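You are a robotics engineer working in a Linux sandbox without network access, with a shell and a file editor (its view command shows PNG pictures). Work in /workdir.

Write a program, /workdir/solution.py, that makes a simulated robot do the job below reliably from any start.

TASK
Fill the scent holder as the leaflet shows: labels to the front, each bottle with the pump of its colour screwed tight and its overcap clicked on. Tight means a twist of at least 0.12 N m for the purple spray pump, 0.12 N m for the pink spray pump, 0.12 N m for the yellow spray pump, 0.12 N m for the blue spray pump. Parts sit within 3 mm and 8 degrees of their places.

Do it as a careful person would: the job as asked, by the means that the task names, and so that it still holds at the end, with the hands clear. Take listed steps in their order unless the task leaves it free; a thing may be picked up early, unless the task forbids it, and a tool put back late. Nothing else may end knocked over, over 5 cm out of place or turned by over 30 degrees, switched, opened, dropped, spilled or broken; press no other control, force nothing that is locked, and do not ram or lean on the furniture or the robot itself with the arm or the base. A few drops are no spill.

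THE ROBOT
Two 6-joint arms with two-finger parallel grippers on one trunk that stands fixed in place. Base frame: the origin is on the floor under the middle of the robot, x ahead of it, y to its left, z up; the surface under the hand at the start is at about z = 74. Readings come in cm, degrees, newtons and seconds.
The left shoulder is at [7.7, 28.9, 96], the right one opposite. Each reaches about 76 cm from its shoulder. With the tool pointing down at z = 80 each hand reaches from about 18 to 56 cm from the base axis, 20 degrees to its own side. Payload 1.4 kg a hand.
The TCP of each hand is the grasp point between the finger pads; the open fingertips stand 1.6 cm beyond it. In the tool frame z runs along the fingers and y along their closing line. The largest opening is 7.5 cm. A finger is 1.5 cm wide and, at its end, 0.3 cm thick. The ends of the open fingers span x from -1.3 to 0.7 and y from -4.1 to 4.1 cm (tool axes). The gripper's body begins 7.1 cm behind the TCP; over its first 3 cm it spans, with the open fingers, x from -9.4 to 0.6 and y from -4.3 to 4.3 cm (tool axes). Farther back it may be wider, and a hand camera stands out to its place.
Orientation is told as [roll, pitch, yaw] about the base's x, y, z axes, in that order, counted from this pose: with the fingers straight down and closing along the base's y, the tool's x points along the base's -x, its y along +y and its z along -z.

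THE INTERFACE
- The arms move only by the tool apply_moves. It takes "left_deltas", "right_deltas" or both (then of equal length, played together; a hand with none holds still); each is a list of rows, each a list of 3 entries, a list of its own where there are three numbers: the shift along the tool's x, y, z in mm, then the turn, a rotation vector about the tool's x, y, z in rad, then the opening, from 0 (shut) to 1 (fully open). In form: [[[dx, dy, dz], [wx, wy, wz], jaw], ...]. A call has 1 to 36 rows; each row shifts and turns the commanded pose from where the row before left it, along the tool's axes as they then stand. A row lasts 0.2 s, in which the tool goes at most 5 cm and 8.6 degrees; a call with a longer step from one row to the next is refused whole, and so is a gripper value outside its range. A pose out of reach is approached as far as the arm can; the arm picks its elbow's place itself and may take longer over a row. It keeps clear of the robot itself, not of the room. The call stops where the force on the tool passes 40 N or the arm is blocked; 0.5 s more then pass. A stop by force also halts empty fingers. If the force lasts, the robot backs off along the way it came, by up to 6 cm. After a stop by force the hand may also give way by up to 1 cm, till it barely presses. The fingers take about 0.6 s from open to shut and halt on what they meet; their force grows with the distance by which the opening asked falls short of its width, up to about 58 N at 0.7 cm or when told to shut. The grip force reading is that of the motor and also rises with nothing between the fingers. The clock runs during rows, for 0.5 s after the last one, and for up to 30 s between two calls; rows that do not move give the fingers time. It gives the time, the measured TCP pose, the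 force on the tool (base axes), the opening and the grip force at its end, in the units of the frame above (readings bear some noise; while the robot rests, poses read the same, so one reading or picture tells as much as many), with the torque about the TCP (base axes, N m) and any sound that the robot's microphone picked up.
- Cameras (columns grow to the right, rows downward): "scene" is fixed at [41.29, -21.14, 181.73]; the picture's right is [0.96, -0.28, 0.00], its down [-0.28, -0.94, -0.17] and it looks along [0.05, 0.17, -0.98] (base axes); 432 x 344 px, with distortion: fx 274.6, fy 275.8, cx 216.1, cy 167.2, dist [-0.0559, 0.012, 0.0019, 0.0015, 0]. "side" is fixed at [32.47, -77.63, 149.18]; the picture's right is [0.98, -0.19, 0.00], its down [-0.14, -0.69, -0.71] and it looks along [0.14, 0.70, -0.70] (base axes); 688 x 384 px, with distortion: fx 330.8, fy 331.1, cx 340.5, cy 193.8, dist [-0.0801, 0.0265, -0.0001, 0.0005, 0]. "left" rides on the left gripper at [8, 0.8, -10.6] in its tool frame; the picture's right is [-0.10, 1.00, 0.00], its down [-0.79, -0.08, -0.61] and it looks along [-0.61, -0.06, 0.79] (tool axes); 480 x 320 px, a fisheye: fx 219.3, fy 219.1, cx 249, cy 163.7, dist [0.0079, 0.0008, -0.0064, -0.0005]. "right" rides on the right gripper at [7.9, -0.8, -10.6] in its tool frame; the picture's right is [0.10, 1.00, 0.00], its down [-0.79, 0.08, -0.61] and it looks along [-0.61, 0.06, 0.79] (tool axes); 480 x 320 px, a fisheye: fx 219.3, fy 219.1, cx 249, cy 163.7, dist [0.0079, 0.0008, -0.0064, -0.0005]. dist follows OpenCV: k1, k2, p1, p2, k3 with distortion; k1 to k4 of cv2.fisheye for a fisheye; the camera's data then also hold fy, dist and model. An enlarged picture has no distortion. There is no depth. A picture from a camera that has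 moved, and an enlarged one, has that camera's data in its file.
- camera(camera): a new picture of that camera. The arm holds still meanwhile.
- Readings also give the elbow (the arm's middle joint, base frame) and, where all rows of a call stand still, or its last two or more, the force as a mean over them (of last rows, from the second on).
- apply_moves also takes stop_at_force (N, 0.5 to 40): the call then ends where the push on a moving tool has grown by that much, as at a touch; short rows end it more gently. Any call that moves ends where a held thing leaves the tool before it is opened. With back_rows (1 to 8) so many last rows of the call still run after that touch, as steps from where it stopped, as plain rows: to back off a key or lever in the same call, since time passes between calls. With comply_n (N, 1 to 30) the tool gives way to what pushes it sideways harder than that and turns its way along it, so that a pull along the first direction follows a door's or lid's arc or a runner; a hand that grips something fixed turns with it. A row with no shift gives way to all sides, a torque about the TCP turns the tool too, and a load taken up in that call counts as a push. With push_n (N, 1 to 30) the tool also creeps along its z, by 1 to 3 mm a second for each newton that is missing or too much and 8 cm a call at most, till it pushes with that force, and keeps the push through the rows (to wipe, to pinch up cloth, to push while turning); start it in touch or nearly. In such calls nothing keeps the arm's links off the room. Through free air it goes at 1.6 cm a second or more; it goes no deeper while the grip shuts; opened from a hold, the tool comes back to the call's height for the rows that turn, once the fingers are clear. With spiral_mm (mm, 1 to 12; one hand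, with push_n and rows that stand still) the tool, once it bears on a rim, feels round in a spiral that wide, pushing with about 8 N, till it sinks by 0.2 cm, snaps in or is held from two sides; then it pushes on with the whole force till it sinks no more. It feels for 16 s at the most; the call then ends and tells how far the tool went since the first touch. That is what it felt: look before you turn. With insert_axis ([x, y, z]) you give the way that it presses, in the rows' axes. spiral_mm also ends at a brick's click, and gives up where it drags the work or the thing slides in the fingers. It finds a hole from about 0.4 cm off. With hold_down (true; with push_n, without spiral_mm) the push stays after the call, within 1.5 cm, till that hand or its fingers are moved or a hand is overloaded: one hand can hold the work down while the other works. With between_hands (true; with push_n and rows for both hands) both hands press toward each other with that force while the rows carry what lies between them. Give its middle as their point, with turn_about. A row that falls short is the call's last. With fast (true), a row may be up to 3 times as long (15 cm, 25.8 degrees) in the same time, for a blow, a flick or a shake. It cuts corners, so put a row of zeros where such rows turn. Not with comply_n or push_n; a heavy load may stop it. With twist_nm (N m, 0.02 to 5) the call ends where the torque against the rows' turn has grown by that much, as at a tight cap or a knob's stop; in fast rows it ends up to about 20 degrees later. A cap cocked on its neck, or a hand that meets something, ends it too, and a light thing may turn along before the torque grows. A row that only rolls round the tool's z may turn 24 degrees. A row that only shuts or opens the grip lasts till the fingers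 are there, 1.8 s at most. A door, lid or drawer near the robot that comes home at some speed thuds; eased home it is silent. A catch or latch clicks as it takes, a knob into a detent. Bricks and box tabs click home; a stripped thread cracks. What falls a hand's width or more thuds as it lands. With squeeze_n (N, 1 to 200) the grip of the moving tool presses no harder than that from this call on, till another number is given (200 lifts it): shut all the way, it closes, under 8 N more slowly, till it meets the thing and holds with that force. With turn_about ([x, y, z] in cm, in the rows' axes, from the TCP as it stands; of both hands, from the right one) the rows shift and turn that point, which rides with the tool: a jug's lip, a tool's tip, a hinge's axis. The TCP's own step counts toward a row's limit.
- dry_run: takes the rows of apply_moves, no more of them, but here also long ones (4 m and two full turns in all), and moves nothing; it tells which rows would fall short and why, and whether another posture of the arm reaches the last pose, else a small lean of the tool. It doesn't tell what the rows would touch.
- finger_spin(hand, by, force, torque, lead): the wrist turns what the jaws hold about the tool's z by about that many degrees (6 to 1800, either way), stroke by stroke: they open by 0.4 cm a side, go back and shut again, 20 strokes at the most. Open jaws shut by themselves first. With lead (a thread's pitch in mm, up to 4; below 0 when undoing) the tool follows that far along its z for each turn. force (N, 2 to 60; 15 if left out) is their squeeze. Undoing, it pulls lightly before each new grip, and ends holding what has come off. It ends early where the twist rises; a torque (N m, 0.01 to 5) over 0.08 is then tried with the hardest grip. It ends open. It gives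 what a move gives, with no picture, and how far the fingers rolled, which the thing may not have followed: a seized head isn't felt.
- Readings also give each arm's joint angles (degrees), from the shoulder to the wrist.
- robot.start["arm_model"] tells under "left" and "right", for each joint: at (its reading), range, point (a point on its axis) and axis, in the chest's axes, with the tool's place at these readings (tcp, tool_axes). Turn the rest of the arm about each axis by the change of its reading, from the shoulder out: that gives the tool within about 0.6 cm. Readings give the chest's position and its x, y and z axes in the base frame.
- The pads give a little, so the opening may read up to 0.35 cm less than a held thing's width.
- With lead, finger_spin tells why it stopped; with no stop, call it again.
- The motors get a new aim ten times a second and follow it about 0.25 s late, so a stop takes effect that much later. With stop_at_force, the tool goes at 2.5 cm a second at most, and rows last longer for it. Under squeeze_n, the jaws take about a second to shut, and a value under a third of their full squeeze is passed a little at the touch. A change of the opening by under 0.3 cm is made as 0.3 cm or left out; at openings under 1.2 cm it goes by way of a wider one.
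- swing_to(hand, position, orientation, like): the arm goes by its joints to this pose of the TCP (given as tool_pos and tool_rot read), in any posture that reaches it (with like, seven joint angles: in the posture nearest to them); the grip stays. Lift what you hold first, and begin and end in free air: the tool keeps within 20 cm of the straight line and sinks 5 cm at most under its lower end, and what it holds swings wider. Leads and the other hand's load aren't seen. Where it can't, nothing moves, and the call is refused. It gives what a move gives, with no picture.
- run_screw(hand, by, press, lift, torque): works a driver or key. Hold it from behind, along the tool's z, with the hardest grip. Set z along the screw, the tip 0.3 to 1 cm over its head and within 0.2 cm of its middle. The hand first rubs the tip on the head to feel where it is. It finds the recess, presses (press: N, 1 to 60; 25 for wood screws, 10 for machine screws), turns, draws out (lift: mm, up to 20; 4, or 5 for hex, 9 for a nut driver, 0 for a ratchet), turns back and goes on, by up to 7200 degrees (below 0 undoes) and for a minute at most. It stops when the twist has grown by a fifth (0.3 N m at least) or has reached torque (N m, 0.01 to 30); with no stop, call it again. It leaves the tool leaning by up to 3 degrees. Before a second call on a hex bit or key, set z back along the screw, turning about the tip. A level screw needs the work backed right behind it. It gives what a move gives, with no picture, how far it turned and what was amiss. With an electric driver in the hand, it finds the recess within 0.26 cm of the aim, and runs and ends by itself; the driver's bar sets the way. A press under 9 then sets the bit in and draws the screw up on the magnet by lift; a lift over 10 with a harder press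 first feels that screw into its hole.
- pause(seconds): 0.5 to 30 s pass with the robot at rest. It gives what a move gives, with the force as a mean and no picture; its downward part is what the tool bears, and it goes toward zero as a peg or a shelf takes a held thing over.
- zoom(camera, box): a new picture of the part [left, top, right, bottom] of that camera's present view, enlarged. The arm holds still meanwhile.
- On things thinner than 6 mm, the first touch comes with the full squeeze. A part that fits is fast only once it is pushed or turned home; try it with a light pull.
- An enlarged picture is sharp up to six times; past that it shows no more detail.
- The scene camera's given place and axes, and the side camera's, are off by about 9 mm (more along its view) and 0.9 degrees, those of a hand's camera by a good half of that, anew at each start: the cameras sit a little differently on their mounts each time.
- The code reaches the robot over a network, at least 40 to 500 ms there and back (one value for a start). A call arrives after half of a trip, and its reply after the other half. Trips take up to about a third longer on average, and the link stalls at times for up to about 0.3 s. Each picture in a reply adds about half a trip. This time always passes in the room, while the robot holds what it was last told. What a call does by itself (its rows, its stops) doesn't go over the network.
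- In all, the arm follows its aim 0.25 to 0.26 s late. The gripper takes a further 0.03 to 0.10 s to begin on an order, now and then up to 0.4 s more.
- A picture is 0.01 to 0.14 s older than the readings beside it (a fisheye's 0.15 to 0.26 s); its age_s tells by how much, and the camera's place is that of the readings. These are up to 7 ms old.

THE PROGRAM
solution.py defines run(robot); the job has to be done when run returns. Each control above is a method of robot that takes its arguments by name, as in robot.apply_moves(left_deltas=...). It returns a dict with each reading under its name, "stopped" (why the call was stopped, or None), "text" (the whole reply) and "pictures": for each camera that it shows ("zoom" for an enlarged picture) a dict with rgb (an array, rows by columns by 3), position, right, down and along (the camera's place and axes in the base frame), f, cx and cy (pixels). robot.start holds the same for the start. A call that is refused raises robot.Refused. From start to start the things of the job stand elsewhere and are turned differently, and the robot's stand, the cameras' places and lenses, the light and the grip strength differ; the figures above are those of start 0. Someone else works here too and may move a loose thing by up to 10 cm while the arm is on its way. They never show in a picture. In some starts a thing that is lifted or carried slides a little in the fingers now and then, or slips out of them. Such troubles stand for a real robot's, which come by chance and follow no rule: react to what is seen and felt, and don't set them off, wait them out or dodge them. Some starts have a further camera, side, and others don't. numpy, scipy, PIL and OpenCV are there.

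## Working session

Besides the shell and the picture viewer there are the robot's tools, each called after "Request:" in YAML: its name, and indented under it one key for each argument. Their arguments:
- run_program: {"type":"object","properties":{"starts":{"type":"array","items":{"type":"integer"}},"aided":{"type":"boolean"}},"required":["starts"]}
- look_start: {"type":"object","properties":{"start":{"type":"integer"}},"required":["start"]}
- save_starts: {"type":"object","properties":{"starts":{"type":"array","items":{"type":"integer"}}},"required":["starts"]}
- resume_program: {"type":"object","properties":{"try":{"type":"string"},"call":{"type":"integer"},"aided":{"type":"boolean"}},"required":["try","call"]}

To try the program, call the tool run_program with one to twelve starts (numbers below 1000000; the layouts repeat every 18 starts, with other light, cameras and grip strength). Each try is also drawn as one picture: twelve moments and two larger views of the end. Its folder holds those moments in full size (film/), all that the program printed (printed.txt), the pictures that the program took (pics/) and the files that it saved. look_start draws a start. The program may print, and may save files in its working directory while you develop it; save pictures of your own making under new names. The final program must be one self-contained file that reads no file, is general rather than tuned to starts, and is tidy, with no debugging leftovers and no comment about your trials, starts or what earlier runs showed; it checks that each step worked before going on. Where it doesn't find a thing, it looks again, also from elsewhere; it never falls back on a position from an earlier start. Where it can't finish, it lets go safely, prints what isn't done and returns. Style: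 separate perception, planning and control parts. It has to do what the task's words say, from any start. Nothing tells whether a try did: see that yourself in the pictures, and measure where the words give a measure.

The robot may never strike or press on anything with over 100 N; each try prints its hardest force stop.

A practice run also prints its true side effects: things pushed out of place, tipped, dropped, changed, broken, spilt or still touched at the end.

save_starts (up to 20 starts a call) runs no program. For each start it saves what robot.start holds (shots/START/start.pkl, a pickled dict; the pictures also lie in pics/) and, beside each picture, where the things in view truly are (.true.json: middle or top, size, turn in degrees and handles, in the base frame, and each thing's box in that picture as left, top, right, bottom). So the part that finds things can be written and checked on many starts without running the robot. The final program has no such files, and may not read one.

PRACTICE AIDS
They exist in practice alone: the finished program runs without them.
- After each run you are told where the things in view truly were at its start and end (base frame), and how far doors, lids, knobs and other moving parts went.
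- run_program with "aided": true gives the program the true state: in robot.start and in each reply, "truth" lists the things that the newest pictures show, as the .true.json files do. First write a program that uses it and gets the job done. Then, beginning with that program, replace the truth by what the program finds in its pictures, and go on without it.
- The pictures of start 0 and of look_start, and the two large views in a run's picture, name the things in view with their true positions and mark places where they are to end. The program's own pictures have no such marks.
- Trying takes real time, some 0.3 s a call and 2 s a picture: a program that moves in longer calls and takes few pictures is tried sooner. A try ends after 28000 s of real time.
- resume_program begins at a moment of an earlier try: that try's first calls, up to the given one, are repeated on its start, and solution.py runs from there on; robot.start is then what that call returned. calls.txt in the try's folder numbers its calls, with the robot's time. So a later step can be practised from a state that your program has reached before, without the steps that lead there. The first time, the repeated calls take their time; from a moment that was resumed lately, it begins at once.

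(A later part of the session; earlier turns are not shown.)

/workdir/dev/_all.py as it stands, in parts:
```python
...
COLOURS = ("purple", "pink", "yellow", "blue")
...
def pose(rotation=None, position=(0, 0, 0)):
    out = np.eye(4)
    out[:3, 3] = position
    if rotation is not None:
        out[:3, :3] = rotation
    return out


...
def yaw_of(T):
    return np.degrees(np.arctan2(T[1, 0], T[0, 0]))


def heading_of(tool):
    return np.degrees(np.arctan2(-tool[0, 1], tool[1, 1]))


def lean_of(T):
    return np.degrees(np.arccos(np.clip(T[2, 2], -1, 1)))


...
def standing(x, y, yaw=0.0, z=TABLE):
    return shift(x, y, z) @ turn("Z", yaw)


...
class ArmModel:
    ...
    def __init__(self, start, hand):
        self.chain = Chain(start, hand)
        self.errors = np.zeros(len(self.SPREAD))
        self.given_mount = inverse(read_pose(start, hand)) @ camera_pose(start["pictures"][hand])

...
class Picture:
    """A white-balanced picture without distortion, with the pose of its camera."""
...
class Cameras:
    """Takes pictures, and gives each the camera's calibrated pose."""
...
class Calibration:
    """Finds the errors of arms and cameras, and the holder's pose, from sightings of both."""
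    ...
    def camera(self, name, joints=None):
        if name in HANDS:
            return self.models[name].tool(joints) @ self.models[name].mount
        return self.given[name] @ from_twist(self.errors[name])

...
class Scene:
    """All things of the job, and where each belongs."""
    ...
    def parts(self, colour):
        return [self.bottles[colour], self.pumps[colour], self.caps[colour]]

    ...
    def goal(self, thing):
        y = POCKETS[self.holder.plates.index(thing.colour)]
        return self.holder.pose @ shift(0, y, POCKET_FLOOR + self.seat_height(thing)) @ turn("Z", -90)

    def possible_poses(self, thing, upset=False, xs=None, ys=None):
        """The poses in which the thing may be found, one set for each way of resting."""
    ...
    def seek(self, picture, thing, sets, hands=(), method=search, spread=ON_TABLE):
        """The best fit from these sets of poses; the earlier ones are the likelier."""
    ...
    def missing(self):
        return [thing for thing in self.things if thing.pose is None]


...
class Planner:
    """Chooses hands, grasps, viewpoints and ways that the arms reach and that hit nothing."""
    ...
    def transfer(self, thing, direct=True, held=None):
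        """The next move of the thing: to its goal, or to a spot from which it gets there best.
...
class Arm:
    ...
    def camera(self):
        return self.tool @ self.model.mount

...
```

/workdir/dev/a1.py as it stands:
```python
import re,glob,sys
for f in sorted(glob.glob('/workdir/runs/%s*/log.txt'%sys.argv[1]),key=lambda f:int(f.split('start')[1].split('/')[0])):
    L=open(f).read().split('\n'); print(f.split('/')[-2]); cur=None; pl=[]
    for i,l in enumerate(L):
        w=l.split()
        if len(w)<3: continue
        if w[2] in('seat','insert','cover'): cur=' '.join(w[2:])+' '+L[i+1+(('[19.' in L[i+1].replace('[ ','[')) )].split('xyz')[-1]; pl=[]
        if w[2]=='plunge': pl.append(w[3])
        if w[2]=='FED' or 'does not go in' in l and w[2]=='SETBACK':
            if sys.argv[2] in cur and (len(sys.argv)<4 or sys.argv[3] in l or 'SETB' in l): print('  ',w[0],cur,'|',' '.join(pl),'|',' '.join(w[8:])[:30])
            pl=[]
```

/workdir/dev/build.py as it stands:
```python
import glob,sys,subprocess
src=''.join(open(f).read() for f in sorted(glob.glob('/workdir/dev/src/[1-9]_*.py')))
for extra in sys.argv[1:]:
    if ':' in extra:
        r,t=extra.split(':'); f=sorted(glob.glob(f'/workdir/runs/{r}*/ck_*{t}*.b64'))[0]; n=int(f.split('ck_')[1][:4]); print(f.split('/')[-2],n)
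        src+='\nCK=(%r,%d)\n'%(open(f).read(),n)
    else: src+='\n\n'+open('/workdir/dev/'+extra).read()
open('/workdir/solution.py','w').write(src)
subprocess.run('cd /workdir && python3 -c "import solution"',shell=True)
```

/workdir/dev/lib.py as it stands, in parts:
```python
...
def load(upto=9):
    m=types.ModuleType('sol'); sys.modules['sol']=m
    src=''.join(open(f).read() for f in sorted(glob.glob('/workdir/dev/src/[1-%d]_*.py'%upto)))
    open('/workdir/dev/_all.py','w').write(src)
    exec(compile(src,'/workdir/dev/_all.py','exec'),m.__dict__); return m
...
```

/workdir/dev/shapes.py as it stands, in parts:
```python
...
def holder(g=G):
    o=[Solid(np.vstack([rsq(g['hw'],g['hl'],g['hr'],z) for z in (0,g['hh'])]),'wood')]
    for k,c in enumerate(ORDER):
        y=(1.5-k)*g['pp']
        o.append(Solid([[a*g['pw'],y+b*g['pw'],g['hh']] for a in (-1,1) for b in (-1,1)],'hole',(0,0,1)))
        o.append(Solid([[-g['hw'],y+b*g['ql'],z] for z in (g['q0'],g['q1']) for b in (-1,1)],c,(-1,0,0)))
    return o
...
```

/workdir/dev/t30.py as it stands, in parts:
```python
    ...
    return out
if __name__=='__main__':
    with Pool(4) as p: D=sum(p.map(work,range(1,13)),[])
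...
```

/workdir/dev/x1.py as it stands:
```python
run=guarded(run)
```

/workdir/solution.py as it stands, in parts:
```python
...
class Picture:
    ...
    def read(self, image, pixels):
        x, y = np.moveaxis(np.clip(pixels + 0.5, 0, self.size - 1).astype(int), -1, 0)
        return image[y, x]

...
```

```bash
cd /workdir/dev && cat > t22.py <<'E'
# plan all 18 layouts from the true poses, with deferral
import lib,time,numpy as np,sys,json,glob,pickle,itertools,cv2,os
S=lib.load()
from sol import *
from multiprocessing import Pool
def tz(T): return 'h%.0f/l%.0f'%(heading_of(T),180-lean_of(T))
def scene_of(st):
    start=pickle.load(open('/workdir/shots/%d/start.pkl'%st,'rb')); sc=Scene()
    truth={}
    for f in glob.glob('/workdir/shots/%d/**/*.true.json'%st,recursive=True):
        for t in json.load(open(f))['things']: truth[t['name']]=t
    cal=Calibration(start); cams=Cameras(type('R',(),dict(start=start))(),cal); d=start['pictures']['scene']
    K=np.array([[d['f'],0,d['cx']],[0,d['fy'],d['cy']],[0,0,1]]); K2=np.array([[3*d['f'],0,648],[0,3*d['f'],516],[0,0,1]])
    m=cv2.initUndistortRectifyMap(K,np.array(d['dist']),None,K2,(1296,1032),cv2.CV_32FC1)
    pic=Picture(cv2.remap(d['rgb'],*m,cv2.INTER_LINEAR)*cams.gains['scene'],3*d['f'],(648,516),cal.camera('scene'))
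    for th in (sc.holder,sc.leaflet):
        f=sc.seek(pic,th,sc.possible_poses(th)); th.pose=standing(*f.pose[:2,3],yaw_of(f.pose)) if f.pose is not None else None
    sc.holder.plates=COLOURS
    for th in sc.things[2:]:
        t=truth.get({'stand':'pump stand','bottle':'%s scent bottle','pump':'%s spray pump','cap':'%s overcap'}[th.kind].replace('%s',th.colour or ''))
        if t: th.pose=standing(*t['centre'][:2],t['yaw'],81.4 if th.kind=='pump' else 74)
        if th.kind=='bottle': th.label_odds=np.array([8.,0,0,0])
    return sc,Planner(sc,cal.models)
def one(st):
    sc,P=scene_of(st); out=['start %d holder %s leaflet %s missing %s'%(st,sc.holder.pose[:2,3].round(),sc.leaflet.pose[:2,3].round() if sc.leaflet.pose is not None else None,[str(t) for t in sc.missing()])]
    for step in range(3):
        line_=''
        for r,c in itertools.product(range(2),COLOURS):
            t=sc.parts(c)[step]
            if t.done or t.pose is None: continue
            line_+=' | '+c[:2]
            for k in range(4):
                try: p=P.transfer(t)
                except Setback as e: line_+=' FAIL'; break
                line_+=' %s:%s'%(p.hand[0],tz(t.pose@p.grasp))+('' if p.final else '>')
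                t.pose=p.goal
                if p.final: t.pose=sc.goal(t); t.placed=t.done=True; break
        out.append(line_)
    return '\n'.join(out)+(' UNDONE' if any(not t.done and t.pose is not None for t in sc.things[3:]) else '')
if __name__=='__main__':
    with Pool(2) as p: print('\n'.join(p.map(one,range(18))))
E
time python3 t22.py
```

```text
start 0 holder [48. -4.] leaflet [70.  6.] missing []
 | pu l:h-14/l15 | pi l:h-13/l30> r:h30/l25 | ye r:h103/l30 | bl l:h-22/l50
 | pu r:h-8/l30 | pi r:h-8/l20 | ye r:h-8/l25 | bl r:h2/l20
 | pu r:h-35/l35 | pi r:h-81/l20 | ye r:h32/l20 | bl r:h80/l15
start 1 holder [46. -4.] leaflet [ 68. -12.] missing []
 | pu l:h-3/l35 | pi r:h96/l30 | ye l:h-17/l30 | bl r:h18/l45
 | pu r:h19/l30 | pi r:h-41/l20 | ye r:h-21/l30 | bl r:h-31/l20
 | pu r:h-98/l30 | pi r:h64/l20 | ye r:h10/l15 | bl r:h30/l10
start 2 holder [47.  4.] leaflet [70.  6.] missing []
 | pu l:h-6/l25 | pi l:h-96/l15 | ye l:h50/l20 | bl l:h-7/l30
 | pu r:h2/l40 | pi r:h2/l30 | ye r:h2/l25 | bl r:h2/l20
 | pu r:h-33/l40 | pi r:h71/l30 | ye r:h-64/l20 | bl r:h97/l15
start 3 holder [50. -4.] leaflet [ 73. -14.] missing []
 | pu l:h-32/l20 | pi l:h-43/l25 | ye r:h32/l25 | bl l:h-12/l25> r:h45/l15
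 | pu r:h-65/l35 | pi r:h-45/l25 | ye r:h-15/l25 | bl r:h-25/l20
 | pu r:h57/l30 | pi r:h-94/l25 | ye r:h-39/l20 | bl r:h32/l15
start 4 holder [49. -1.] leaflet [72. -2.] missing []
 | pu l:h-5/l25 | pi r:h61/l35 | ye l:h-30/l30 | bl l:h-43/l45
 | pu r:h22/l35 | pi r:h-48/l25 | ye r:h-38/l25 | bl r:h2/l15
 | pu r:h-89/l35 | pi r:h-109/l25 | ye r:h-67/l20 | bl r:h-99/l15
start 5 holder [48. -1.] leaflet [72.  4.] missing []
 | pu l:h29/l20 | pi l:h0/l20 | ye l:h35/l25 | bl l:h-61/l45
 | pu r:h37/l35 | pi r:h-33/l25 | ye r:h-13/l30 | bl r:h-23/l20
 | pu l:h-53/l30 | pi r:h71/l25 | ye r:h-41/l20 | bl r:h-89/l15
start 6 holder [47. -8.] leaflet [67. -5.] missing []
 | pu l:h41/l15 | pi l:h0/l30 | ye l:h-89/l40 | bl l:h3/l60
 | pu r:h-60/l25 | pi r:h10/l20 | ye r:h-20/l20 | bl r:h-10/l15
 | pu r:h66/l25 | pi r:h-106/l15 | ye r:h-79/l15 | bl r:h-12/l10
start 7 holder [48. -2.] leaflet [ 70. -13.] missing []
 | pu l:h23/l25 | pi l:h-122/l15 | ye l:h70/l30 | bl l:h20/l10> r:h-45/l10
 | pu r:h3/l35 | pi r:h-7/l25 | ye r:h-57/l20 | bl r:h3/l15
 | pu l:h-55/l20 | pi r:h67/l25 | ye r:h-43/l15 | bl r:h-3/l15
start 8 holder [47.  6.] leaflet [67. -3.] missing []
 | pu FAIL | pi l:h113/l0 | ye l:h45/l15 | bl l:h-78/l45> r:h30/l15 | pu l:h-12/l45
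 | pu r:h-14/l45 | pi r:h56/l35 | ye r:h6/l25 | bl r:h16/l20
 | pu l:h-55/l35 | pi r:h78/l30 | ye l:h18/l35 | bl r:h35/l15
start 9 holder [51.  5.] leaflet [66.  8.] missing []
 | pu l:h38/l35 | pi l:h-43/l15 | ye l:h56/l20 | bl l:h17/l5> r:h45/l25
 | pu r:h47/l50 | pi r:h-53/l40 | ye r:h-3/l40 | bl r:h7/l25
 | pu l:h-54/l20 | pi r:h-65/l35 | ye r:h-44/l30 | bl r:h15/l20
start 10 holder [49.  2.] leaflet [65. -8.] missing []
 | pu l:h10/l15 | pi l:h-43/l15 | ye l:h-1/l25 | bl l:h5/l35> r:h135/l15
 | pu r:h8/l40 | pi r:h8/l30 | ye r:h8/l25 | bl r:h8/l20
 | pu l:h-62/l40 | pi r:h72/l30 | ye r:h18/l25 | bl r:h5/l15
start 11 holder [48. -6.] leaflet [66. -9.] missing []
 | pu l:h-13/l20 | pi l:h-11/l30 | ye l:h48/l40 | bl l:h7/l60
 | pu r:h-17/l25 | pi r:h-17/l25 | ye r:h-17/l20 | bl r:h-7/l20
 | pu r:h-78/l25 | pi r:h61/l20 | ye r:h-36/l15 | bl r:h-89/l10
start 12 holder [48.  4.] leaflet [67.  8.] missing []
 | pu l:h-31/l25 | pi l:h-50/l10 | ye l:h-3/l20 | bl l:h13/l30
 | pu r:h9/l45 | pi r:h-41/l35 | ye r:h-11/l30 | bl r:h-1/l25
 | pu l:h-58/l35 | pi r:h-15/l30 | ye r:h20/l20 | bl r:h-38/l15
start 13 holder [47. -7.] leaflet [70.  1.] missing []
 | pu l:h61/l25 | pi r:h109/l25 | ye l:h-19/l0> r:h30/l10 | bl r:h17/l40
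 | pu r:h-59/l25 | pi r:h1/l20 | ye r:h-9/l25 | bl r:h-39/l20
 | pu r:h76/l25 | pi r:h-56/l20 | ye r:h-31/l15 | bl r:h28/l10
start 14 holder [48. 10.] leaflet [69.  0.] missing []
 | pu l:h37/l50 | pi l:h-4/l10 | ye l:h-11/l25 | bl l:h-37/l20
 | pu r:h-43/l50 | pi r:h-23/l40 | ye r:h-33/l30 | bl r:h7/l25
 | pu l:h-50/l35 | pi l:h-67/l45 | ye l:h-24/l15 | bl r:h-64/l20
start 15 holder [ 46. -10.] leaflet [67. -4.] missing []
 | pu l:h38/l15 | pi l:h-100/l5> r:h-30/l15 | ye r:h87/l45 | bl r:h68/l40
 | pu r:h-24/l20 | pi r:h-14/l25 | ye r:h6/l20 | bl r:h-4/l20
 | pu r:h-106/l20 | pi r:h-73/l15 | ye r:h33/l10 | bl r:h-94/l10
start 16 holder [48.  4.] leaflet [66.  1.] missing []
 | pu l:h28/l35 | pi l:h-33/l15 | ye l:h19/l20 | bl l:h-79/l30
 | pu r:h-25/l45 | pi r:h45/l35 | ye r:h-5/l25 | bl r:h-5/l20
 | pu l:h-49/l25 | pi r:h74/l30 | ye r:h15/l20 | bl r:h-45/l15
start 17 holder [ 47. -12.] leaflet [ 67. -22.] missing []
 | pu l:h-8/l20 | pi r:h71/l20 | ye r:h57/l45 | bl r:h77/l30
 | pu r:h-2/l25 | pi r:h-22/l20 | ye r:h-22/l25 | bl r:h-12/l20
 | pu r:h-53/l20 | pi r:h-64/l15 | ye r:h-3/l30 | bl r:h66/l10
real	0m24.701s
user	0m47.439s
sys	0m0.993s
```

```bash
cd /workdir/dev && python3 build.py dbg.py x1.py && python3 -c "import ast;ast.parse(open('/workdir/solution.py').read())" && cp -r src src_run39
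```

```text
(no output)
```

Request:
run_program:
  starts: [2,3,8,10,13,14,15,16,17,18,21,28]

```text
start 2: the program ran to its end; ended at 2874 s after 1340 calls; force stops 0; side effects: none; picture: runs/039_start2/film.png
truly, at the start (base frame, cm): purple scent bottle middle [60.9, 31.0, 78.9], turned -6.0 degrees; pink scent bottle middle [35.0, 25.5, 78.9], turned 174.0 degrees; yellow scent bottle middle [52.6, 33.4, 78.9], turned -40.0 degrees; blue scent bottle middle [45.7, 22.7, 78.9], turned -97.0 degrees; purple spray pump middle [58.2, -31.1, 80.0], turned -88.0 degrees; purple overcap middle [40.6, -26.6, 75.5], turned -113.0 degrees; pink spray pump middle [57.7, -19.9, 80.0], turned -88.0 degrees; pink overcap middle [34.6, -35.1, 75.5], turned -59.0 degrees; yellow spray pump middle [58.4, -36.7, 80.0], turned -88.0 degrees; yellow overcap middle [37.5, -15.2, 75.5], turned -104.0 degrees; blue spray pump middle [58.0, -25.5, 80.0], turned -88.0 degrees; blue overcap middle [36.1, -26.7, 75.5], turned -83.0 degrees; pump stand middle [58.1, -28.3, 77.7], turned -88.0 degrees
truly, at the end (base frame, cm): purple scent bottle middle [48.0, 9.8, 79.7], turned -92.0 degrees; pink scent bottle middle [48.0, 2.6, 79.7], turned -92.0 degrees; yellow scent bottle middle [48.0, -4.6, 79.7], turned -93.0 degrees; blue scent bottle middle [48.0, -11.8, 79.7], turned -93.0 degrees; purple spray pump middle [48.0, 9.8, 81.9], turned -32.0 degrees; purple overcap middle [48.0, 9.8, 86.4], turned -37.0 degrees; pink spray pump middle [48.0, 2.6, 81.9], turned -63.0 degrees; pink overcap middle [48.0, 2.6, 86.4], turned -112.0 degrees; yellow spray pump middle [48.0, -4.6, 81.9], turned -78.0 degrees; yellow overcap middle [48.0, -4.6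, 86.4], turned -112.0 degrees; blue spray pump middle [48.0, -11.8, 81.9], turned -93.0 degrees; blue overcap middle [48.0, -11.8, 86.4], turned -179.0 degrees
The holder is filled.

start 3: the program ran to its end; ended at 2485 s after 1353 calls; force stops 0; side effects: none; picture: runs/039_start3/film.png
truly, at the start (base frame, cm): purple scent bottle middle [57.9, 32.4, 78.9], turned -32.0 degrees; pink scent bottle middle [44.6, 19.3, 78.9], turned -133.0 degrees; yellow scent bottle middle [35.3, 15.0, 78.9], turned -148.0 degrees; blue scent bottle middle [60.6, 21.0, 78.9], turned -12.0 degrees; purple spray pump middle [56.5, -42.1, 80.0], turned -85.0 degrees; purple overcap middle [38.5, -36.3, 75.5], turned -83.0 degrees; pink spray pump middle [55.6, -30.9, 80.0], turned -85.0 degrees; pink overcap middle [37.6, -42.7, 75.5], turned -94.0 degrees; yellow spray pump middle [57.0, -47.6, 80.0], turned -85.0 degrees; yellow overcap middle [38.4, -16.0, 75.5], turned 101.0 degrees; blue spray pump middle [56.1, -36.5, 80.0], turned -85.0 degrees; blue overcap middle [42.9, -34.5, 75.5], turned -8.0 degrees; pump stand middle [56.3, -39.3, 77.7], turned -85.0 degrees
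truly, at the end (base frame, cm): purple scent bottle middle [48.0, 4.8, 79.7], turned -92.0 degrees; pink scent bottle middle [48.0, -2.4, 79.7], turned -92.0 degrees; yellow scent bottle middle [48.0, -9.6, 79.7], turned -93.0 degrees; blue scent bottle middle [48.0, -16.8, 79.7], turned -93.0 degrees; purple spray pump middle [48.0, 4.8, 81.9], turned -42.0 degrees; purple overcap middle [48.0, 4.8, 86.4], turned -86.0 degrees; pink spray pump middle [48.0, -2.4, 81.9], turned -65.0 degrees; pink overcap middle [48.0, -2.4, 86.4], turned -129.0 degrees; yellow spray pump middle [48.0, -9.6, 81.9], turned -68.0 degrees; yellow overcap middle [48.0, -9.6, 86.4], turned 18.0 degrees; blue spray pump middle [48.0, -16.8, 81.9], turned -62.0 degrees; blue overcap middle [48.0, -16.8, 86.4], turned 6.0 degrees; pump stand middle [56.3, -39.2, 77.7], turned -86.0 degrees
The holder is filled.

start 8: the program ran to its end; ended at 2506 s after 1332 calls; force stops 0; side effects: none; picture: runs/039_start8/film.png
truly, at the start (base frame, cm): purple scent bottle middle [70.0, 25.6, 78.9], turned -102.0 degrees; pink scent bottle middle [50.8, 30.3, 78.9], turned 113.0 degrees; yellow scent bottle middle [33.6, 27.3, 78.9], turned -45.0 degrees; blue scent bottle middle [60.5, 16.3, 78.9], turned 102.0 degrees; purple spray pump middle [54.2, -33.7, 80.0], turned -104.0 degrees; purple overcap middle [37.0, -23.3, 75.5], turned -125.0 degrees; pink spray pump middle [56.9, -22.9, 80.0], turned -104.0 degrees; pink overcap middle [33.5, -32.5, 75.5], turned -102.0 degrees; yellow spray pump middle [52.8, -39.2, 80.0], turned -104.0 degrees; yellow overcap middle [42.2, -6.7, 75.5], turned -52.0 degrees; blue spray pump middle [55.5, -28.3, 80.0], turned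 -104.0 degrees; blue overcap middle [39.4, -31.1, 75.5], turned -5.0 degrees; pump stand middle [54.8, -31.0, 77.7], turned -104.0 degrees
truly, at the end (base frame, cm): purple scent bottle middle [48.0, 14.8, 79.7], turned -93.0 degrees; pink scent bottle middle [48.0, 7.6, 79.7], turned -93.0 degrees; yellow scent bottle middle [48.0, 0.4, 79.7], turned -93.0 degrees; blue scent bottle middle [48.0, -6.8, 79.7], turned -93.0 degrees; purple spray pump middle [48.0, 14.8, 81.9], turned -39.0 degrees; purple overcap middle [48.0, 14.8, 86.4], turned -35.0 degrees; pink spray pump middle [48.0, 7.6, 81.9], turned -18.0 degrees; pink overcap middle [48.0, 7.6, 86.4], turned -161.0 degrees; yellow spray pump middle [48.0, 0.4, 81.9], turned -46.0 degrees; yellow overcap middle [48.0, 0.4, 86.4], turned -147.0 degrees; blue spray pump middle [48.0, -6.8, 81.9], turned -49.0 degrees; blue overcap middle [48.0, -6.8, 86.4], turned 85.0 degrees; pump stand middle [54.8, -31.0, 77.7], turned -104.0 degrees
The holder is filled.

start 10: the program ran to its end; ended at 2720 s after 1278 calls; force stops 0; side effects: none; picture: runs/039_start10/film.png
truly, at the start (base frame, cm): purple scent bottle middle [55.6, 43.1, 78.9], turned -80.0 degrees; pink scent bottle middle [42.2, 26.6, 78.9], turned -133.0 degrees; yellow scent bottle middle [45.4, 33.7, 78.9], turned -91.0 degrees; blue scent bottle middle [66.5, 29.1, 78.9], turned 95.0 degrees; purple spray pump middle [57.9, -28.3, 80.0], turned -82.0 degrees; purple overcap middle [35.3, -26.2, 75.5], turned -72.0 degrees; pink spray pump middle [56.2, -17.2, 80.0], turned -82.0 degrees; pink overcap middle [32.8, -34.2, 75.5], turned -78.0 degrees; yellow spray pump middle [58.7, -33.8, 80.0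], turned -82.0 degrees; yellow overcap middle [41.2, -9.4, 75.5], turned -72.0 degrees; blue spray pump middle [57.0, -22.7, 80.0], turned -82.0 degrees; blue overcap middle [48.8, -25.9, 75.5], turned -55.0 degrees; pump stand middle [57.5, -25.5, 77.7], turned -82.0 degrees
truly, at the end (base frame, cm): purple scent bottle middle [48.0, 14.8, 79.7], turned -93.0 degrees; pink scent bottle middle [48.0, 7.6, 79.7], turned -93.0 degrees; yellow scent bottle middle [48.0, 0.4, 79.7], turned -93.0 degrees; blue scent bottle middle [48.0, -6.8, 79.7], turned -91.0 degrees; purple spray pump middle [48.0, 14.8, 81.9], turned -28.0 degrees; purple overcap middle [48.0, 14.8, 86.4], turned 15.0 degrees; pink spray pump middle [48.0, 7.6, 81.9], turned -119.0 degrees; pink overcap middle [48.0, 7.6, 86.4], turned -128.0 degrees; yellow spray pump middle [48.0, 0.4, 81.9], turned -48.0 degrees; yellow overcap middle [48.0, 0.4, 86.4], turned -90.0 degrees; blue spray pump middle [48.0, -6.8, 81.9], turned -58.0 degrees; blue overcap middle [48.0, -6.8, 86.4], turned -80.0 degrees
The holder is filled.

start 13: the program ran to its end; ended at 2653 s after 1298 calls; force stops 0; side effects: none; picture: runs/039_start13/film.png
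truly, at the start (base frame, cm): purple scent bottle middle [58.0, 30.5, 78.9], turned 61.0 degrees; pink scent bottle middle [37.4, 11.0, 78.9], turned -71.0 degrees; yellow scent bottle middle [35.6, 26.2, 78.9], turned 161.0 degrees; blue scent bottle middle [45.9, 16.0, 78.9], turned -73.0 degrees; purple spray pump middle [54.2, -46.8, 80.0], turned -99.0 degrees; purple overcap middle [32.8, -34.4, 75.5], turned -94.0 degrees; pink spray pump middle [56.0, -35.7, 80.0], turned -99.0 degrees; pink overcap middle [39.8, -48.3, 75.5], turned 84.0 degrees; yellow spray pump middle [53.4, -52.3, 80.0], turned -99.0 degrees; yellow overcap middle [50.9, -25.9, 75.5], turned -111.0 degrees; blue spray pump middle [55.1, -41.3, 80.0], turned -99.0 degrees; blue overcap middle [34.9, -43.8, 75.5], turned -92.0 degrees; pump stand middle [54.7, -44.0, 77.7], turned -99.0 degrees
truly, at the end (base frame, cm): purple scent bottle middle [48.0, 4.8, 79.7], turned -92.0 degrees; pink scent bottle middle [48.0, -2.4, 79.7], turned -93.0 degrees; yellow scent bottle middle [48.0, -9.6, 79.7], turned -93.0 degrees; blue scent bottle middle [48.0, -16.8, 79.7], turned -93.0 degrees; purple spray pump middle [48.0, 4.8, 81.9], turned 5.0 degrees; purple overcap middle [48.0, 4.8, 86.4], turned 55.0 degrees; pink spray pump middle [48.0, -2.4, 81.9], turned -61.0 degrees; pink overcap middle [48.0, -2.4, 86.4], turned -149.0 degrees; yellow spray pump middle [48.0, -9.6, 81.9], turned -63.0 degrees; yellow overcap middle [48.0, -9.6, 86.4], turned -107.0 degrees; blue spray pump middle [48.0, -16.8, 81.9], turned -57.0 degrees; blue overcap middle [48.0, -16.8, 86.4], turned -71.0 degrees; pump stand middle [54.7, -44.0, 77.7], turned -99.0 degrees
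The holder is filled.

start 14: the program ran to its end; ended at 2510 s after 1351 calls; force stops 0; side effects: none; picture: runs/039_start14/film.png
truly, at the start (base frame, cm): purple scent bottle middle [70.0, 31.2, 78.9], turned -53.0 degrees; pink scent bottle middle [37.7, 24.5, 78.9], turned -4.0 degrees; yellow scent bottle middle [57.6, 44.3, 78.9], turned -101.0 degrees; blue scent bottle middle [48.3, 39.3, 78.9], turned -127.0 degrees; purple spray pump middle [54.9, -24.5, 80.0], turned -123.0 degrees; purple overcap middle [44.6, -18.4, 75.5], turned -70.0 degrees; pink spray pump middle [61.0, -15.0, 80.0], turned -123.0 degrees; pink overcap middle [32.2, -30.5, 75.5], turned -77.0 degrees; yellow spray pump middle [51.9, -29.2, 80.0], turned -123.0 degrees; yellow overcap middle [40.0, -8.3, 75.5], turned 116.0 degrees; blue spray pump middle [58.0, -19.8, 80.0], turned -123.0 degrees; blue overcap middle [31.8, -17.7, 75.5], turned -54.0 degrees; pump stand middle [56.4, -22.1, 77.7], turned -123.0 degrees
truly, at the end (base frame, cm): purple scent bottle middle [48.1, 19.8, 79.7], turned -92.0 degrees; pink scent bottle middle [48.0, 12.6, 79.7], turned -90.0 degrees; yellow scent bottle middle [48.0, 5.4, 79.7], turned -93.0 degrees; blue scent bottle middle [48.0, -1.8, 79.7], turned -93.0 degrees; purple spray pump middle [48.1, 19.8, 81.9], turned -144.0 degrees; purple overcap middle [48.1, 19.8, 86.4], turned 9.0 degrees; pink spray pump middle [48.0, 12.6, 81.9], turned -48.0 degrees; pink overcap middle [48.0, 12.6, 86.4], turned 6.0 degrees; yellow spray pump middle [48.0, 5.4, 81.9], turned -35.0 degrees; yellow overcap middle [48.0, 5.4, 86.4], turned 121.0 degrees; blue spray pump middle [48.0, -1.8, 81.9], turned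 -95.0 degrees; blue overcap middle [48.0, -1.8, 86.4], turned -138.0 degrees
The holder is filled.

start 15: the program ran to its end; ended at 2710 s after 1487 calls; force stops 0; side effects: none; picture: runs/039_start15/film.png
truly, at the start (base frame, cm): purple scent bottle middle [55.1, 22.8, 78.9], turned -52.0 degrees; pink scent bottle middle [35.5, 1.5, 78.9], turned 80.0 degrees; yellow scent bottle middle [42.5, 20.7, 78.9], turned -93.0 degrees; blue scent bottle middle [56.7, 0.9, 78.9], turned -112.0 degrees; purple spray pump middle [55.5, -41.4, 80.0], turned -114.0 degrees; purple overcap middle [34.6, -41.1, 75.5], turned -66.0 degrees; pink spray pump middle [60.0, -31.2, 80.0], turned -114.0 degrees; pink overcap middle [53.8, -53.5, 75.5], turned -63.0 degrees; yellow spray pump middle [53.2, -46.5, 80.0], turned -114.0 degrees; yellow overcap middle [38.9, -29.5, 75.5], turned -87.0 degrees; blue spray pump middle [57.7, -36.3, 80.0], turned -114.0 degrees; blue overcap middle [39.9, -44.0, 75.5], turned 146.0 degrees; pump stand middle [56.6, -38.8, 77.7], turned -114.0 degrees
truly, at the end (base frame, cm): purple scent bottle middle [48.0, -0.2, 79.7], turned -93.0 degrees; pink scent bottle middle [48.0, -7.4, 79.7], turned -92.0 degrees; yellow scent bottle middle [48.0, -14.6, 79.7], turned -92.0 degrees; blue scent bottle middle [48.0, -21.8, 79.7], turned -93.0 degrees; purple spray pump middle [48.0, -0.2, 81.9], turned -112.0 degrees; purple overcap middle [48.0, -0.2, 86.4], turned -122.0 degrees; pink spray pump middle [48.0, -7.4, 81.9], turned -97.0 degrees; pink overcap middle [48.0, -7.4, 86.4], turned -60.0 degrees; yellow spray pump middle [48.0, -14.6, 81.9], turned -98.0 degrees; yellow overcap middle [48.0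, -14.6, 86.4], turned -88.0 degrees; blue spray pump middle [48.0, -21.8, 81.9], turned -95.0 degrees; blue overcap middle [48.0, -21.8, 86.4], turned 104.0 degrees; pump stand middle [56.6, -38.9, 77.7], turned -114.0 degrees
The holder is filled.

start 16: the program ran to its end; ended at 2472 s after 1334 calls; force stops 0; side effects: none; picture: runs/039_start16/film.png
truly, at the start (base frame, cm): purple scent bottle middle [65.2, 30.7, 78.9], turned -62.0 degrees; pink scent bottle middle [33.4, 29.9, 78.9], turned -123.0 degrees; yellow scent bottle middle [50.9, 41.1, 78.9], turned -71.0 degrees; blue scent bottle middle [51.6, 32.3, 78.9], turned -169.0 degrees; purple spray pump middle [55.5, -35.1, 80.0], turned -115.0 degrees; purple overcap middle [40.7, -14.9, 75.5], turned -99.0 degrees; pink spray pump middle [60.3, -25.0, 80.0], turned -115.0 degrees; pink overcap middle [35.0, -33.1, 75.5], turned -96.0 degrees; yellow spray pump middle [53.2, -40.2, 80.0], turned -115.0 degrees; yellow overcap middle [55.9, -8.6, 75.5], turned -65.0 degrees; blue spray pump middle [57.9, -30.1, 80.0], turned -115.0 degrees; blue overcap middle [41.1, -24.3, 75.5], turned -85.0 degrees; pump stand middle [56.7, -32.6, 77.7], turned -115.0 degrees
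truly, at the end (base frame, cm): purple scent bottle middle [48.0, 14.8, 79.7], turned -93.0 degrees; pink scent bottle middle [48.0, 7.6, 79.7], turned -93.0 degrees; yellow scent bottle middle [48.0, 0.4, 79.7], turned -93.0 degrees; blue scent bottle middle [48.0, -6.8, 79.7], turned -93.0 degrees; purple spray pump middle [48.0, 14.8, 81.9], turned -81.0 degrees; purple overcap middle [48.0, 14.8, 86.4], turned -8.0 degrees; pink spray pump middle [48.0, 7.6, 81.9], turned -48.0 degrees; pink overcap middle [48.0, 7.6, 86.4], turned -131.0 degrees; yellow spray pump middle [48.0, 0.4, 81.9], turned -45.0 degrees; yellow overcap middle [48.0, 0.4, 86.4], turned -58.0 degrees; blue spray pump middle [48.0, -6.8, 81.9], turned -94.0 degrees; blue overcap middle [48.0, -6.8, 86.4], turned -119.0 degrees
The holder is filled.

start 17: the program ran to its end; ended at 2373 s after 1209 calls; force stops 0; side effects: none; picture: runs/039_start17/film.png
truly, at the start (base frame, cm): purple scent bottle middle [58.3, 25.6, 78.9], turned -98.0 degrees; pink scent bottle middle [34.6, 15.0, 78.9], turned -109.0 degrees; yellow scent bottle middle [40.2, 25.8, 78.9], turned -33.0 degrees; blue scent bottle middle [46.1, 11.5, 78.9], turned -103.0 degrees; purple spray pump middle [56.0, -45.9, 80.0], turned -92.0 degrees; purple overcap middle [39.4, -31.7, 75.5], turned -93.0 degrees; pink spray pump middle [56.4, -34.7, 80.0], turned -92.0 degrees; pink overcap middle [40.4, -42.1, 75.5], turned 76.0 degrees; yellow spray pump middle [55.8, -51.5, 80.0], turned -92.0 degrees; yellow overcap middle [49.8, -37.3, 75.5], turned -93.0 degrees; blue spray pump middle [56.2, -40.3, 80.0], turned -92.0 degrees; blue overcap middle [32.0, -39.9, 75.5], turned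 -84.0 degrees; pump stand middle [56.1, -43.1, 77.7], turned -92.0 degrees
truly, at the end (base frame, cm): purple scent bottle middle [48.0, -0.2, 79.7], turned -93.0 degrees; pink scent bottle middle [48.0, -7.4, 79.7], turned -93.0 degrees; yellow scent bottle middle [48.0, -14.6, 79.7], turned -93.0 degrees; blue scent bottle middle [48.0, -21.8, 79.7], turned -93.0 degrees; purple spray pump middle [48.0, -0.2, 81.9], turned -44.0 degrees; purple overcap middle [48.0, -0.2, 86.4], turned -118.0 degrees; pink spray pump middle [48.0, -7.4, 81.9], turned -92.0 degrees; pink overcap middle [48.0, -7.4, 86.4], turned 49.0 degrees; yellow spray pump middle [48.0, -14.6, 81.9], turned -107.0 degrees; yellow overcap middle [48.0, -14.6, 86.4], turned 0.0 degrees; blue spray pump middle [48.0, -21.8, 81.9], turned -113.0 degrees; blue overcap middle [48.0, -21.8, 86.4], turned -174.0 degrees; pump stand middle [56.0, -43.1, 77.7], turned -93.0 degrees
The holder is filled.

start 18: the program ran to its end; ended at 2599 s after 1276 calls; force stops 0; side effects: none; picture: runs/039_start18/film.png
truly, at the start (base frame, cm): purple scent bottle middle [50.6, 32.9, 78.9], turned -104.0 degrees; pink scent bottle middle [60.2, 10.0, 78.9], turned 167.0 degrees; yellow scent bottle middle [38.8, 13.2, 78.9], turned 13.0 degrees; blue scent bottle middle [51.0, 22.4, 78.9], turned -112.0 degrees; purple spray pump middle [54.6, -47.0, 80.0], turned -98.0 degrees; purple overcap middle [53.9, -28.9, 75.5], turned -115.0 degrees; pink spray pump middle [56.2, -35.9, 80.0], turned -98.0 degrees; pink overcap middle [40.7, -48.0, 75.5], turned 159.0 degrees; yellow spray pump middle [53.8, -52.5, 80.0], turned -98.0 degrees; yellow overcap middle [58.9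, -21.9, 75.5], turned 32.0 degrees; blue spray pump middle [55.4, -41.4, 80.0], turned -98.0 degrees; blue overcap middle [35.3, -35.9, 75.5], turned -120.0 degrees; pump stand middle [55.0, -44.2, 77.7], turned -98.0 degrees
truly, at the end (base frame, cm): purple scent bottle middle [47.9, 4.7, 79.7], turned -91.0 degrees; pink scent bottle middle [48.0, -2.4, 79.7], turned -93.0 degrees; yellow scent bottle middle [48.0, -9.6, 79.7], turned -93.0 degrees; blue scent bottle middle [48.0, -16.8, 79.7], turned -93.0 degrees; purple spray pump middle [47.9, 4.7, 81.9], turned 8.0 degrees; purple overcap middle [47.9, 4.7, 86.4], turned 19.0 degrees; pink spray pump middle [48.0, -2.4, 81.9], turned 0.0 degrees; pink overcap middle [48.0, -2.4, 86.4], turned 155.0 degrees; yellow spray pump middle [48.0, -9.6, 81.9], turned -63.0 degrees; yellow overcap middle [48.0, -9.6, 86.4], turned -35.0 degrees; blue spray pump middle [48.0, -16.8, 81.9], turned -94.0 degrees; blue overcap middle [48.0, -16.8, 86.4], turned -137.0 degrees; pump stand middle [55.0, -44.2, 77.7], turned -98.0 degrees
The holder is filled.

start 21: the program ran to its end; ended at 2813 s after 1402 calls; force stops 0; side effects: none; picture: runs/039_start21/film.png
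truly, at the start (base frame, cm): purple scent bottle middle [58.0, 32.4, 78.9], turned -32.0 degrees; pink scent bottle middle [44.6, 19.3, 78.9], turned -133.0 degrees; yellow scent bottle middle [35.4, 15.0, 78.9], turned -148.0 degrees; blue scent bottle middle [60.6, 21.0, 78.9], turned -12.0 degrees; purple spray pump middle [56.5, -42.1, 80.0], turned -85.0 degrees; purple overcap middle [38.5, -36.3, 75.5], turned -83.0 degrees; pink spray pump middle [55.6, -30.9, 80.0], turned -85.0 degrees; pink overcap middle [37.6, -42.7, 75.5], turned -94.0 degrees; yellow spray pump middle [57.0, -47.6, 80.0], turned -85.0 degrees; yellow overcap middle [38.4, -16.0, 75.5], turned 101.0 degrees; blue spray pump middle [56.1, -36.5, 80.0], turned -85.0 degrees; blue overcap middle [42.9, -34.5, 75.5], turned -8.0 degrees; pump stand middle [56.3, -39.3, 77.7], turned -85.0 degrees
truly, at the end (base frame, cm): purple scent bottle middle [48.0, 4.8, 79.7], turned -92.0 degrees; pink scent bottle middle [48.0, -2.4, 79.7], turned -93.0 degrees; yellow scent bottle middle [48.0, -9.6, 79.7], turned -93.0 degrees; blue scent bottle middle [48.0, -16.8, 79.7], turned -93.0 degrees; purple spray pump middle [48.0, 4.8, 81.9], turned -60.0 degrees; purple overcap middle [48.0, 4.8, 86.4], turned -94.0 degrees; pink spray pump middle [48.0, -2.4, 81.9], turned -47.0 degrees; pink overcap middle [48.0, -2.4, 86.4], turned -123.0 degrees; yellow spray pump middle [48.0, -9.6, 81.9], turned -74.0 degrees; yellow overcap middle [48.0, -9.6, 86.4], turned 115.0 degrees; blue spray pump middle [48.0, -16.8, 81.9], turned -100.0 degrees; blue overcap middle [48.0, -16.8, 86.4], turned 8.0 degrees; pump stand middle [56.3, -39.3, 77.7], turned -85.0 degrees
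The holder is filled.

start 28: the program ran to its end; ended at 2879 s after 1303 calls; force stops 0; side effects: none; picture: runs/039_start28/film.png
truly, at the start (base frame, cm): purple scent bottle middle [55.6, 43.1, 78.9], turned -80.0 degrees; pink scent bottle middle [42.2, 26.6, 78.9], turned -133.0 degrees; yellow scent bottle middle [45.4, 33.7, 78.9], turned -91.0 degrees; blue scent bottle middle [66.5, 29.1, 78.9], turned 95.0 degrees; purple spray pump middle [57.9, -28.3, 80.0], turned -82.0 degrees; purple overcap middle [35.3, -26.2, 75.5], turned -72.0 degrees; pink spray pump middle [56.2, -17.2, 80.0], turned -82.0 degrees; pink overcap middle [32.8, -34.2, 75.5], turned -78.0 degrees; yellow spray pump middle [58.7, -33.8, 80.0], turned -82.0 degrees; yellow overcap middle [41.2, -9.4, 75.5], turned -72.0 degrees; blue spray pump middle [57.0, -22.8, 80.0], turned -82.0 degrees; blue overcap middle [48.8, -26.0, 75.5], turned -55.0 degrees; pump stand middle [57.5, -25.5, 77.7], turned -82.0 degrees
truly, at the end (base frame, cm): purple scent bottle middle [48.0, 14.8, 79.7], turned -92.0 degrees; pink scent bottle middle [48.0, 7.6, 79.7], turned -92.0 degrees; yellow scent bottle middle [48.0, 0.4, 79.7], turned -92.0 degrees; blue scent bottle middle [48.0, -6.8, 79.7], turned -92.0 degrees; purple spray pump middle [48.0, 14.8, 81.9], turned -30.0 degrees; purple overcap middle [48.0, 14.8, 86.4], turned 19.0 degrees; pink spray pump middle [48.0, 7.6, 81.9], turned -5.0 degrees; pink overcap middle [48.0, 7.6, 86.4], turned -125.0 degrees; yellow spray pump middle [48.0, 0.4, 81.9], turned -40.0 degrees; yellow overcap middle [48.0, 0.4, 86.4], turned -90.0 degrees; blue spray pump middle [48.0, -6.8, 81.9], turned -57.0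 degrees; blue overcap middle [48.0, -6.8, 86.4], turned -81.0 degrees
The holder is filled.
```

```bash
cd /workdir/runs && for d in $(ls -d 039_* | sort -t t -k3 -n); do echo $d $(tail -1 $d/log.txt); grep -h "MOVED\|SETBACK\|EXC\|thud\|crack" $d/log.txt | cut -c1-170; done; cd ../dev; for k in seat insert cover; do echo $k; python3 a1.py 039 $k | awk -F'|' 'NF>1{n=split($2,a," "); c[n]++; if(n>2)print} END{for(k in c)print "tries",k,c[k]}'; done
```

```text
039_start2 [1340 2874s] END real 2078 s
[14 18s] SETBACK the holder does not show well ['_ppp', 'prepare', 'calibrate', 'sight_holder']
039_start3 [1353 2485s] END real 1854 s
[253 432s] SETBACK the right arm was stopped: stopped in row 20 (right hand): the held thing left the tool; the commanded pose is now the measured one ['travel', 'follow'
[266 444s] MOVED yellow cap xyz [ 38.26 -15.81  74.  ] yaw 0.7 lean 0.0 -> xyz [ 40.93 -23.11  74.  ] yaw 0.8 lean 0.0
039_start8 [1332 2506s] END real 1838 s
[22 23s] SETBACK the holder does not show well ['_ppp', 'prepare', 'calibrate', 'sight_holder']
[59 108s] SETBACK no hand can bring the purple bottle to its place ['work', 'install', 'carry', 'transfer']
039_start10 [1278 2720s] END real 1966 s
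[1195 2553s] SETBACK a pose is out of the right arm's reach ['install', 'click', 'move', 'follow']
039_start13 [1298 2653s] END real 1931 s
039_start14 [1351 2510s] END real 1903 s
[327 551s] SETBACK the purple pump is not where it was ['install', 'carry', 'pick', 'locate']
[345 578s] SETBACK no hand can bring the purple pump to its place ['work', 'install', 'carry', 'transfer']
039_start15 [1487 2710s] END real 1999 s
[359 684s] SETBACK a pose is out of the right arm's reach ['carry', 'pick', 'move', 'follow']
[1156 2166s] SETBACK a pose is out of the right arm's reach ['install', 'click', 'move', 'follow']
[1192 2235s] SETBACK the pink cap is not where it was ['install', 'carry', 'pick', 'locate']
[1219 2277s] SETBACK the pink cap is not where it was ['install', 'carry', 'pick', 'locate']
[1244 2315s] SETBACK the pink cap is not where it was ['install', 'carry', 'pick', 'locate']
[1266 2349s] SETBACK the pink cap is not where it was ['install', 'carry', 'pick', 'locate']
039_start16 [1334 2472s] END real 1793 s
[320 544s] SETBACK the purple pump is not where it was ['install', 'carry', 'pick', 'locate']
[353 595s] SETBACK the purple pump is not where it was ['install', 'carry', 'pick', 'locate']
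[1218 2276s] SETBACK a pose is out of the right arm's reach ['cover', 'release', 'move', 'follow']
039_start17 [1209 2373s] END real 1737 s
039_start18 [1276 2599s] END real 1943 s
[1179 2428s] SETBACK the blue cap is not where it was ['install', 'carry', 'pick', 'locate']
039_start21 [1402 2813s] END real 2100 s
[419 813s] SETBACK the right arm was stopped: stopped in row 12 (right hand): the held thing left the tool; the commanded pose is now the measured one ['travel', 'follow'
039_start28 [1303 2879s] END real 2014 s
[685 1512s] SETBACK the fingers miss the yellow pump ['_run_code', 'work', 'install', 'screw']
[705 1566s] SETBACK a pose is out of the right arm's reach ['install', 'screw', 'move', 'follow']
[725 1621s] SETBACK a pose is out of the right arm's reach ['install', 'screw', 'move', 'follow']
[1035 2343s] SETBACK the left arm fell short of a pose ['cover', 'release', 'set_jaw', 'send']
[1217 2709s] SETBACK a pose is out of the right arm's reach ['install', 'click', 'move', 'follow']
seat
   [156 seat left purple bottle  [49.1  9.6 87.2] head -91 lean 25 | 0.65 0.70 -0.17 | [0.01 0.13]
   [127 seat left purple bottle  [47.8  5.2 87.3] head -90 lean 20 | 0.68 0.65 -0.12 | [0.01 0.13]
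   [218 seat left pink bottle  [47.4 -2.1 87.3] head 0 lean 25 | 0.60 0.51 -0.06 | [-0.13 0.01]
   [188 seat left pink bottle  [46.6  7.4 87.4] head -0 lean 10 | 0.55 0.53 -0.17 | [-0.13 0.01]
   [359 seat right blue bottle  [46.6 -7.2 87.4] head 89 lean 10 | 0.52 0.48 -0.37 | [ 0.01 -0.13]
   [316 seat right yellow bottle  [ 48.7 -10.2  87.4] head 89 lean 15 | 0.63 0.70 -0.16 | [ 0.01 -0.13]
   [198 seat left pink bottle  [48.8 13.3 87.4] head -90 lean 10 | 0.69 0.67 -0.39 | [0.01 0.13]
   [316 seat right yellow bottle  [ 47.  -15.6  87.1] head 89 lean 44 | 0.57 0.69 0.60 0.51 0.91 0.02 | [ 0.01 -0.26]
   [416 seat right blue bottle  [ 46.9 -22.8  87.1] head 89 lean 27 | 0.64 0.56 -0.08 | [ 0.01 -0.13]
   [135 seat left purple bottle  [48.4 15.1 87.2] head 0 lean 35 | 0.52 0.55 -0.41 | [-0.13 0.01]
   [166 seat right pink bottle  [47.3 -7.7 87.5] head 89 lean 20 | 0.65 0.57 -0.46 | [ 0.01 -0.13]
   [211 seat right pink bottle  [46.4 -2.9 87.4] head 90 lean 15 | 0.51 0.53 -0.34 | [ 0.01 -0.13]
   [145 seat left purple bottle  [47.7  5.  87.5] head -90 lean 20 | 0.57 0.55 -0.01 | [0.01 0.13]
   [260 seat left pink bottle  [47.3 -2.5 87.6] head -0 lean 25 | 0.43 0.45 0.35 -0.35 | [0. 0.]
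   [347 seat right yellow bottle  [ 47.6 -10.   87.4] head 90 lean 25 | 0.62 0.71 0.03 | [ 0.01 -0.13]
   [515 seat right blue bottle  [ 47.6 -17.2  87.3] head 90 lean 10 | 0.57 0.61 -0.15 | [ 0.01 -0.13]
tries 1 32
tries 3 14
tries 4 1
tries 6 1
insert
   [923 insert right blue pump  [46.8 -7.2 95.7] head 30 lean 13 | 0.99 0.68 0.67 0.03 | [0.14 0.1 ]
   [921 insert right purple pump  [47.9 20.  95.2] head 16 lean 60 | 0.73 0.76 -0.26 | [0.04 0.01]
   [512 insert right purple pump  [47.  -0.6 95.6] head 34 lean 20 | 0.58 0.62 0.03 | [0.03 0.02]
   [709 insert right yellow pump  [ 47.  -14.6  95.3] head -35 lean 25 | 0.77 0.74 0.06 | [ 0.03 -0.02]
   [854 insert right blue pump  [ 46.  -17.   95.5] head -15 lean 15 | 0.59 0.54 0.02 | [ 0.04 -0.01]
tries 1 89
tries 2 2
tries 3 4
tries 4 1
cover
   [1238 cover right yellow cap  [48.7 -5.5 92.5] head 29 lean 15 | 0.75 0.68 0.04 | [-0.11 -0.07]
   [1176 cover left pink cap  [48.2 12.9 92.4] head 15 lean 44 | 0.79 0.76 0.76 0.20 | [0. 0.]
   [1003 cover right purple cap  [45.9  4.1 92.5] head 40 lean 25 | 0.66 0.66 -0.00 | [-0.09 -0.09]
tries 1 90
tries 2 3
tries 3 2
tries 4 1
```

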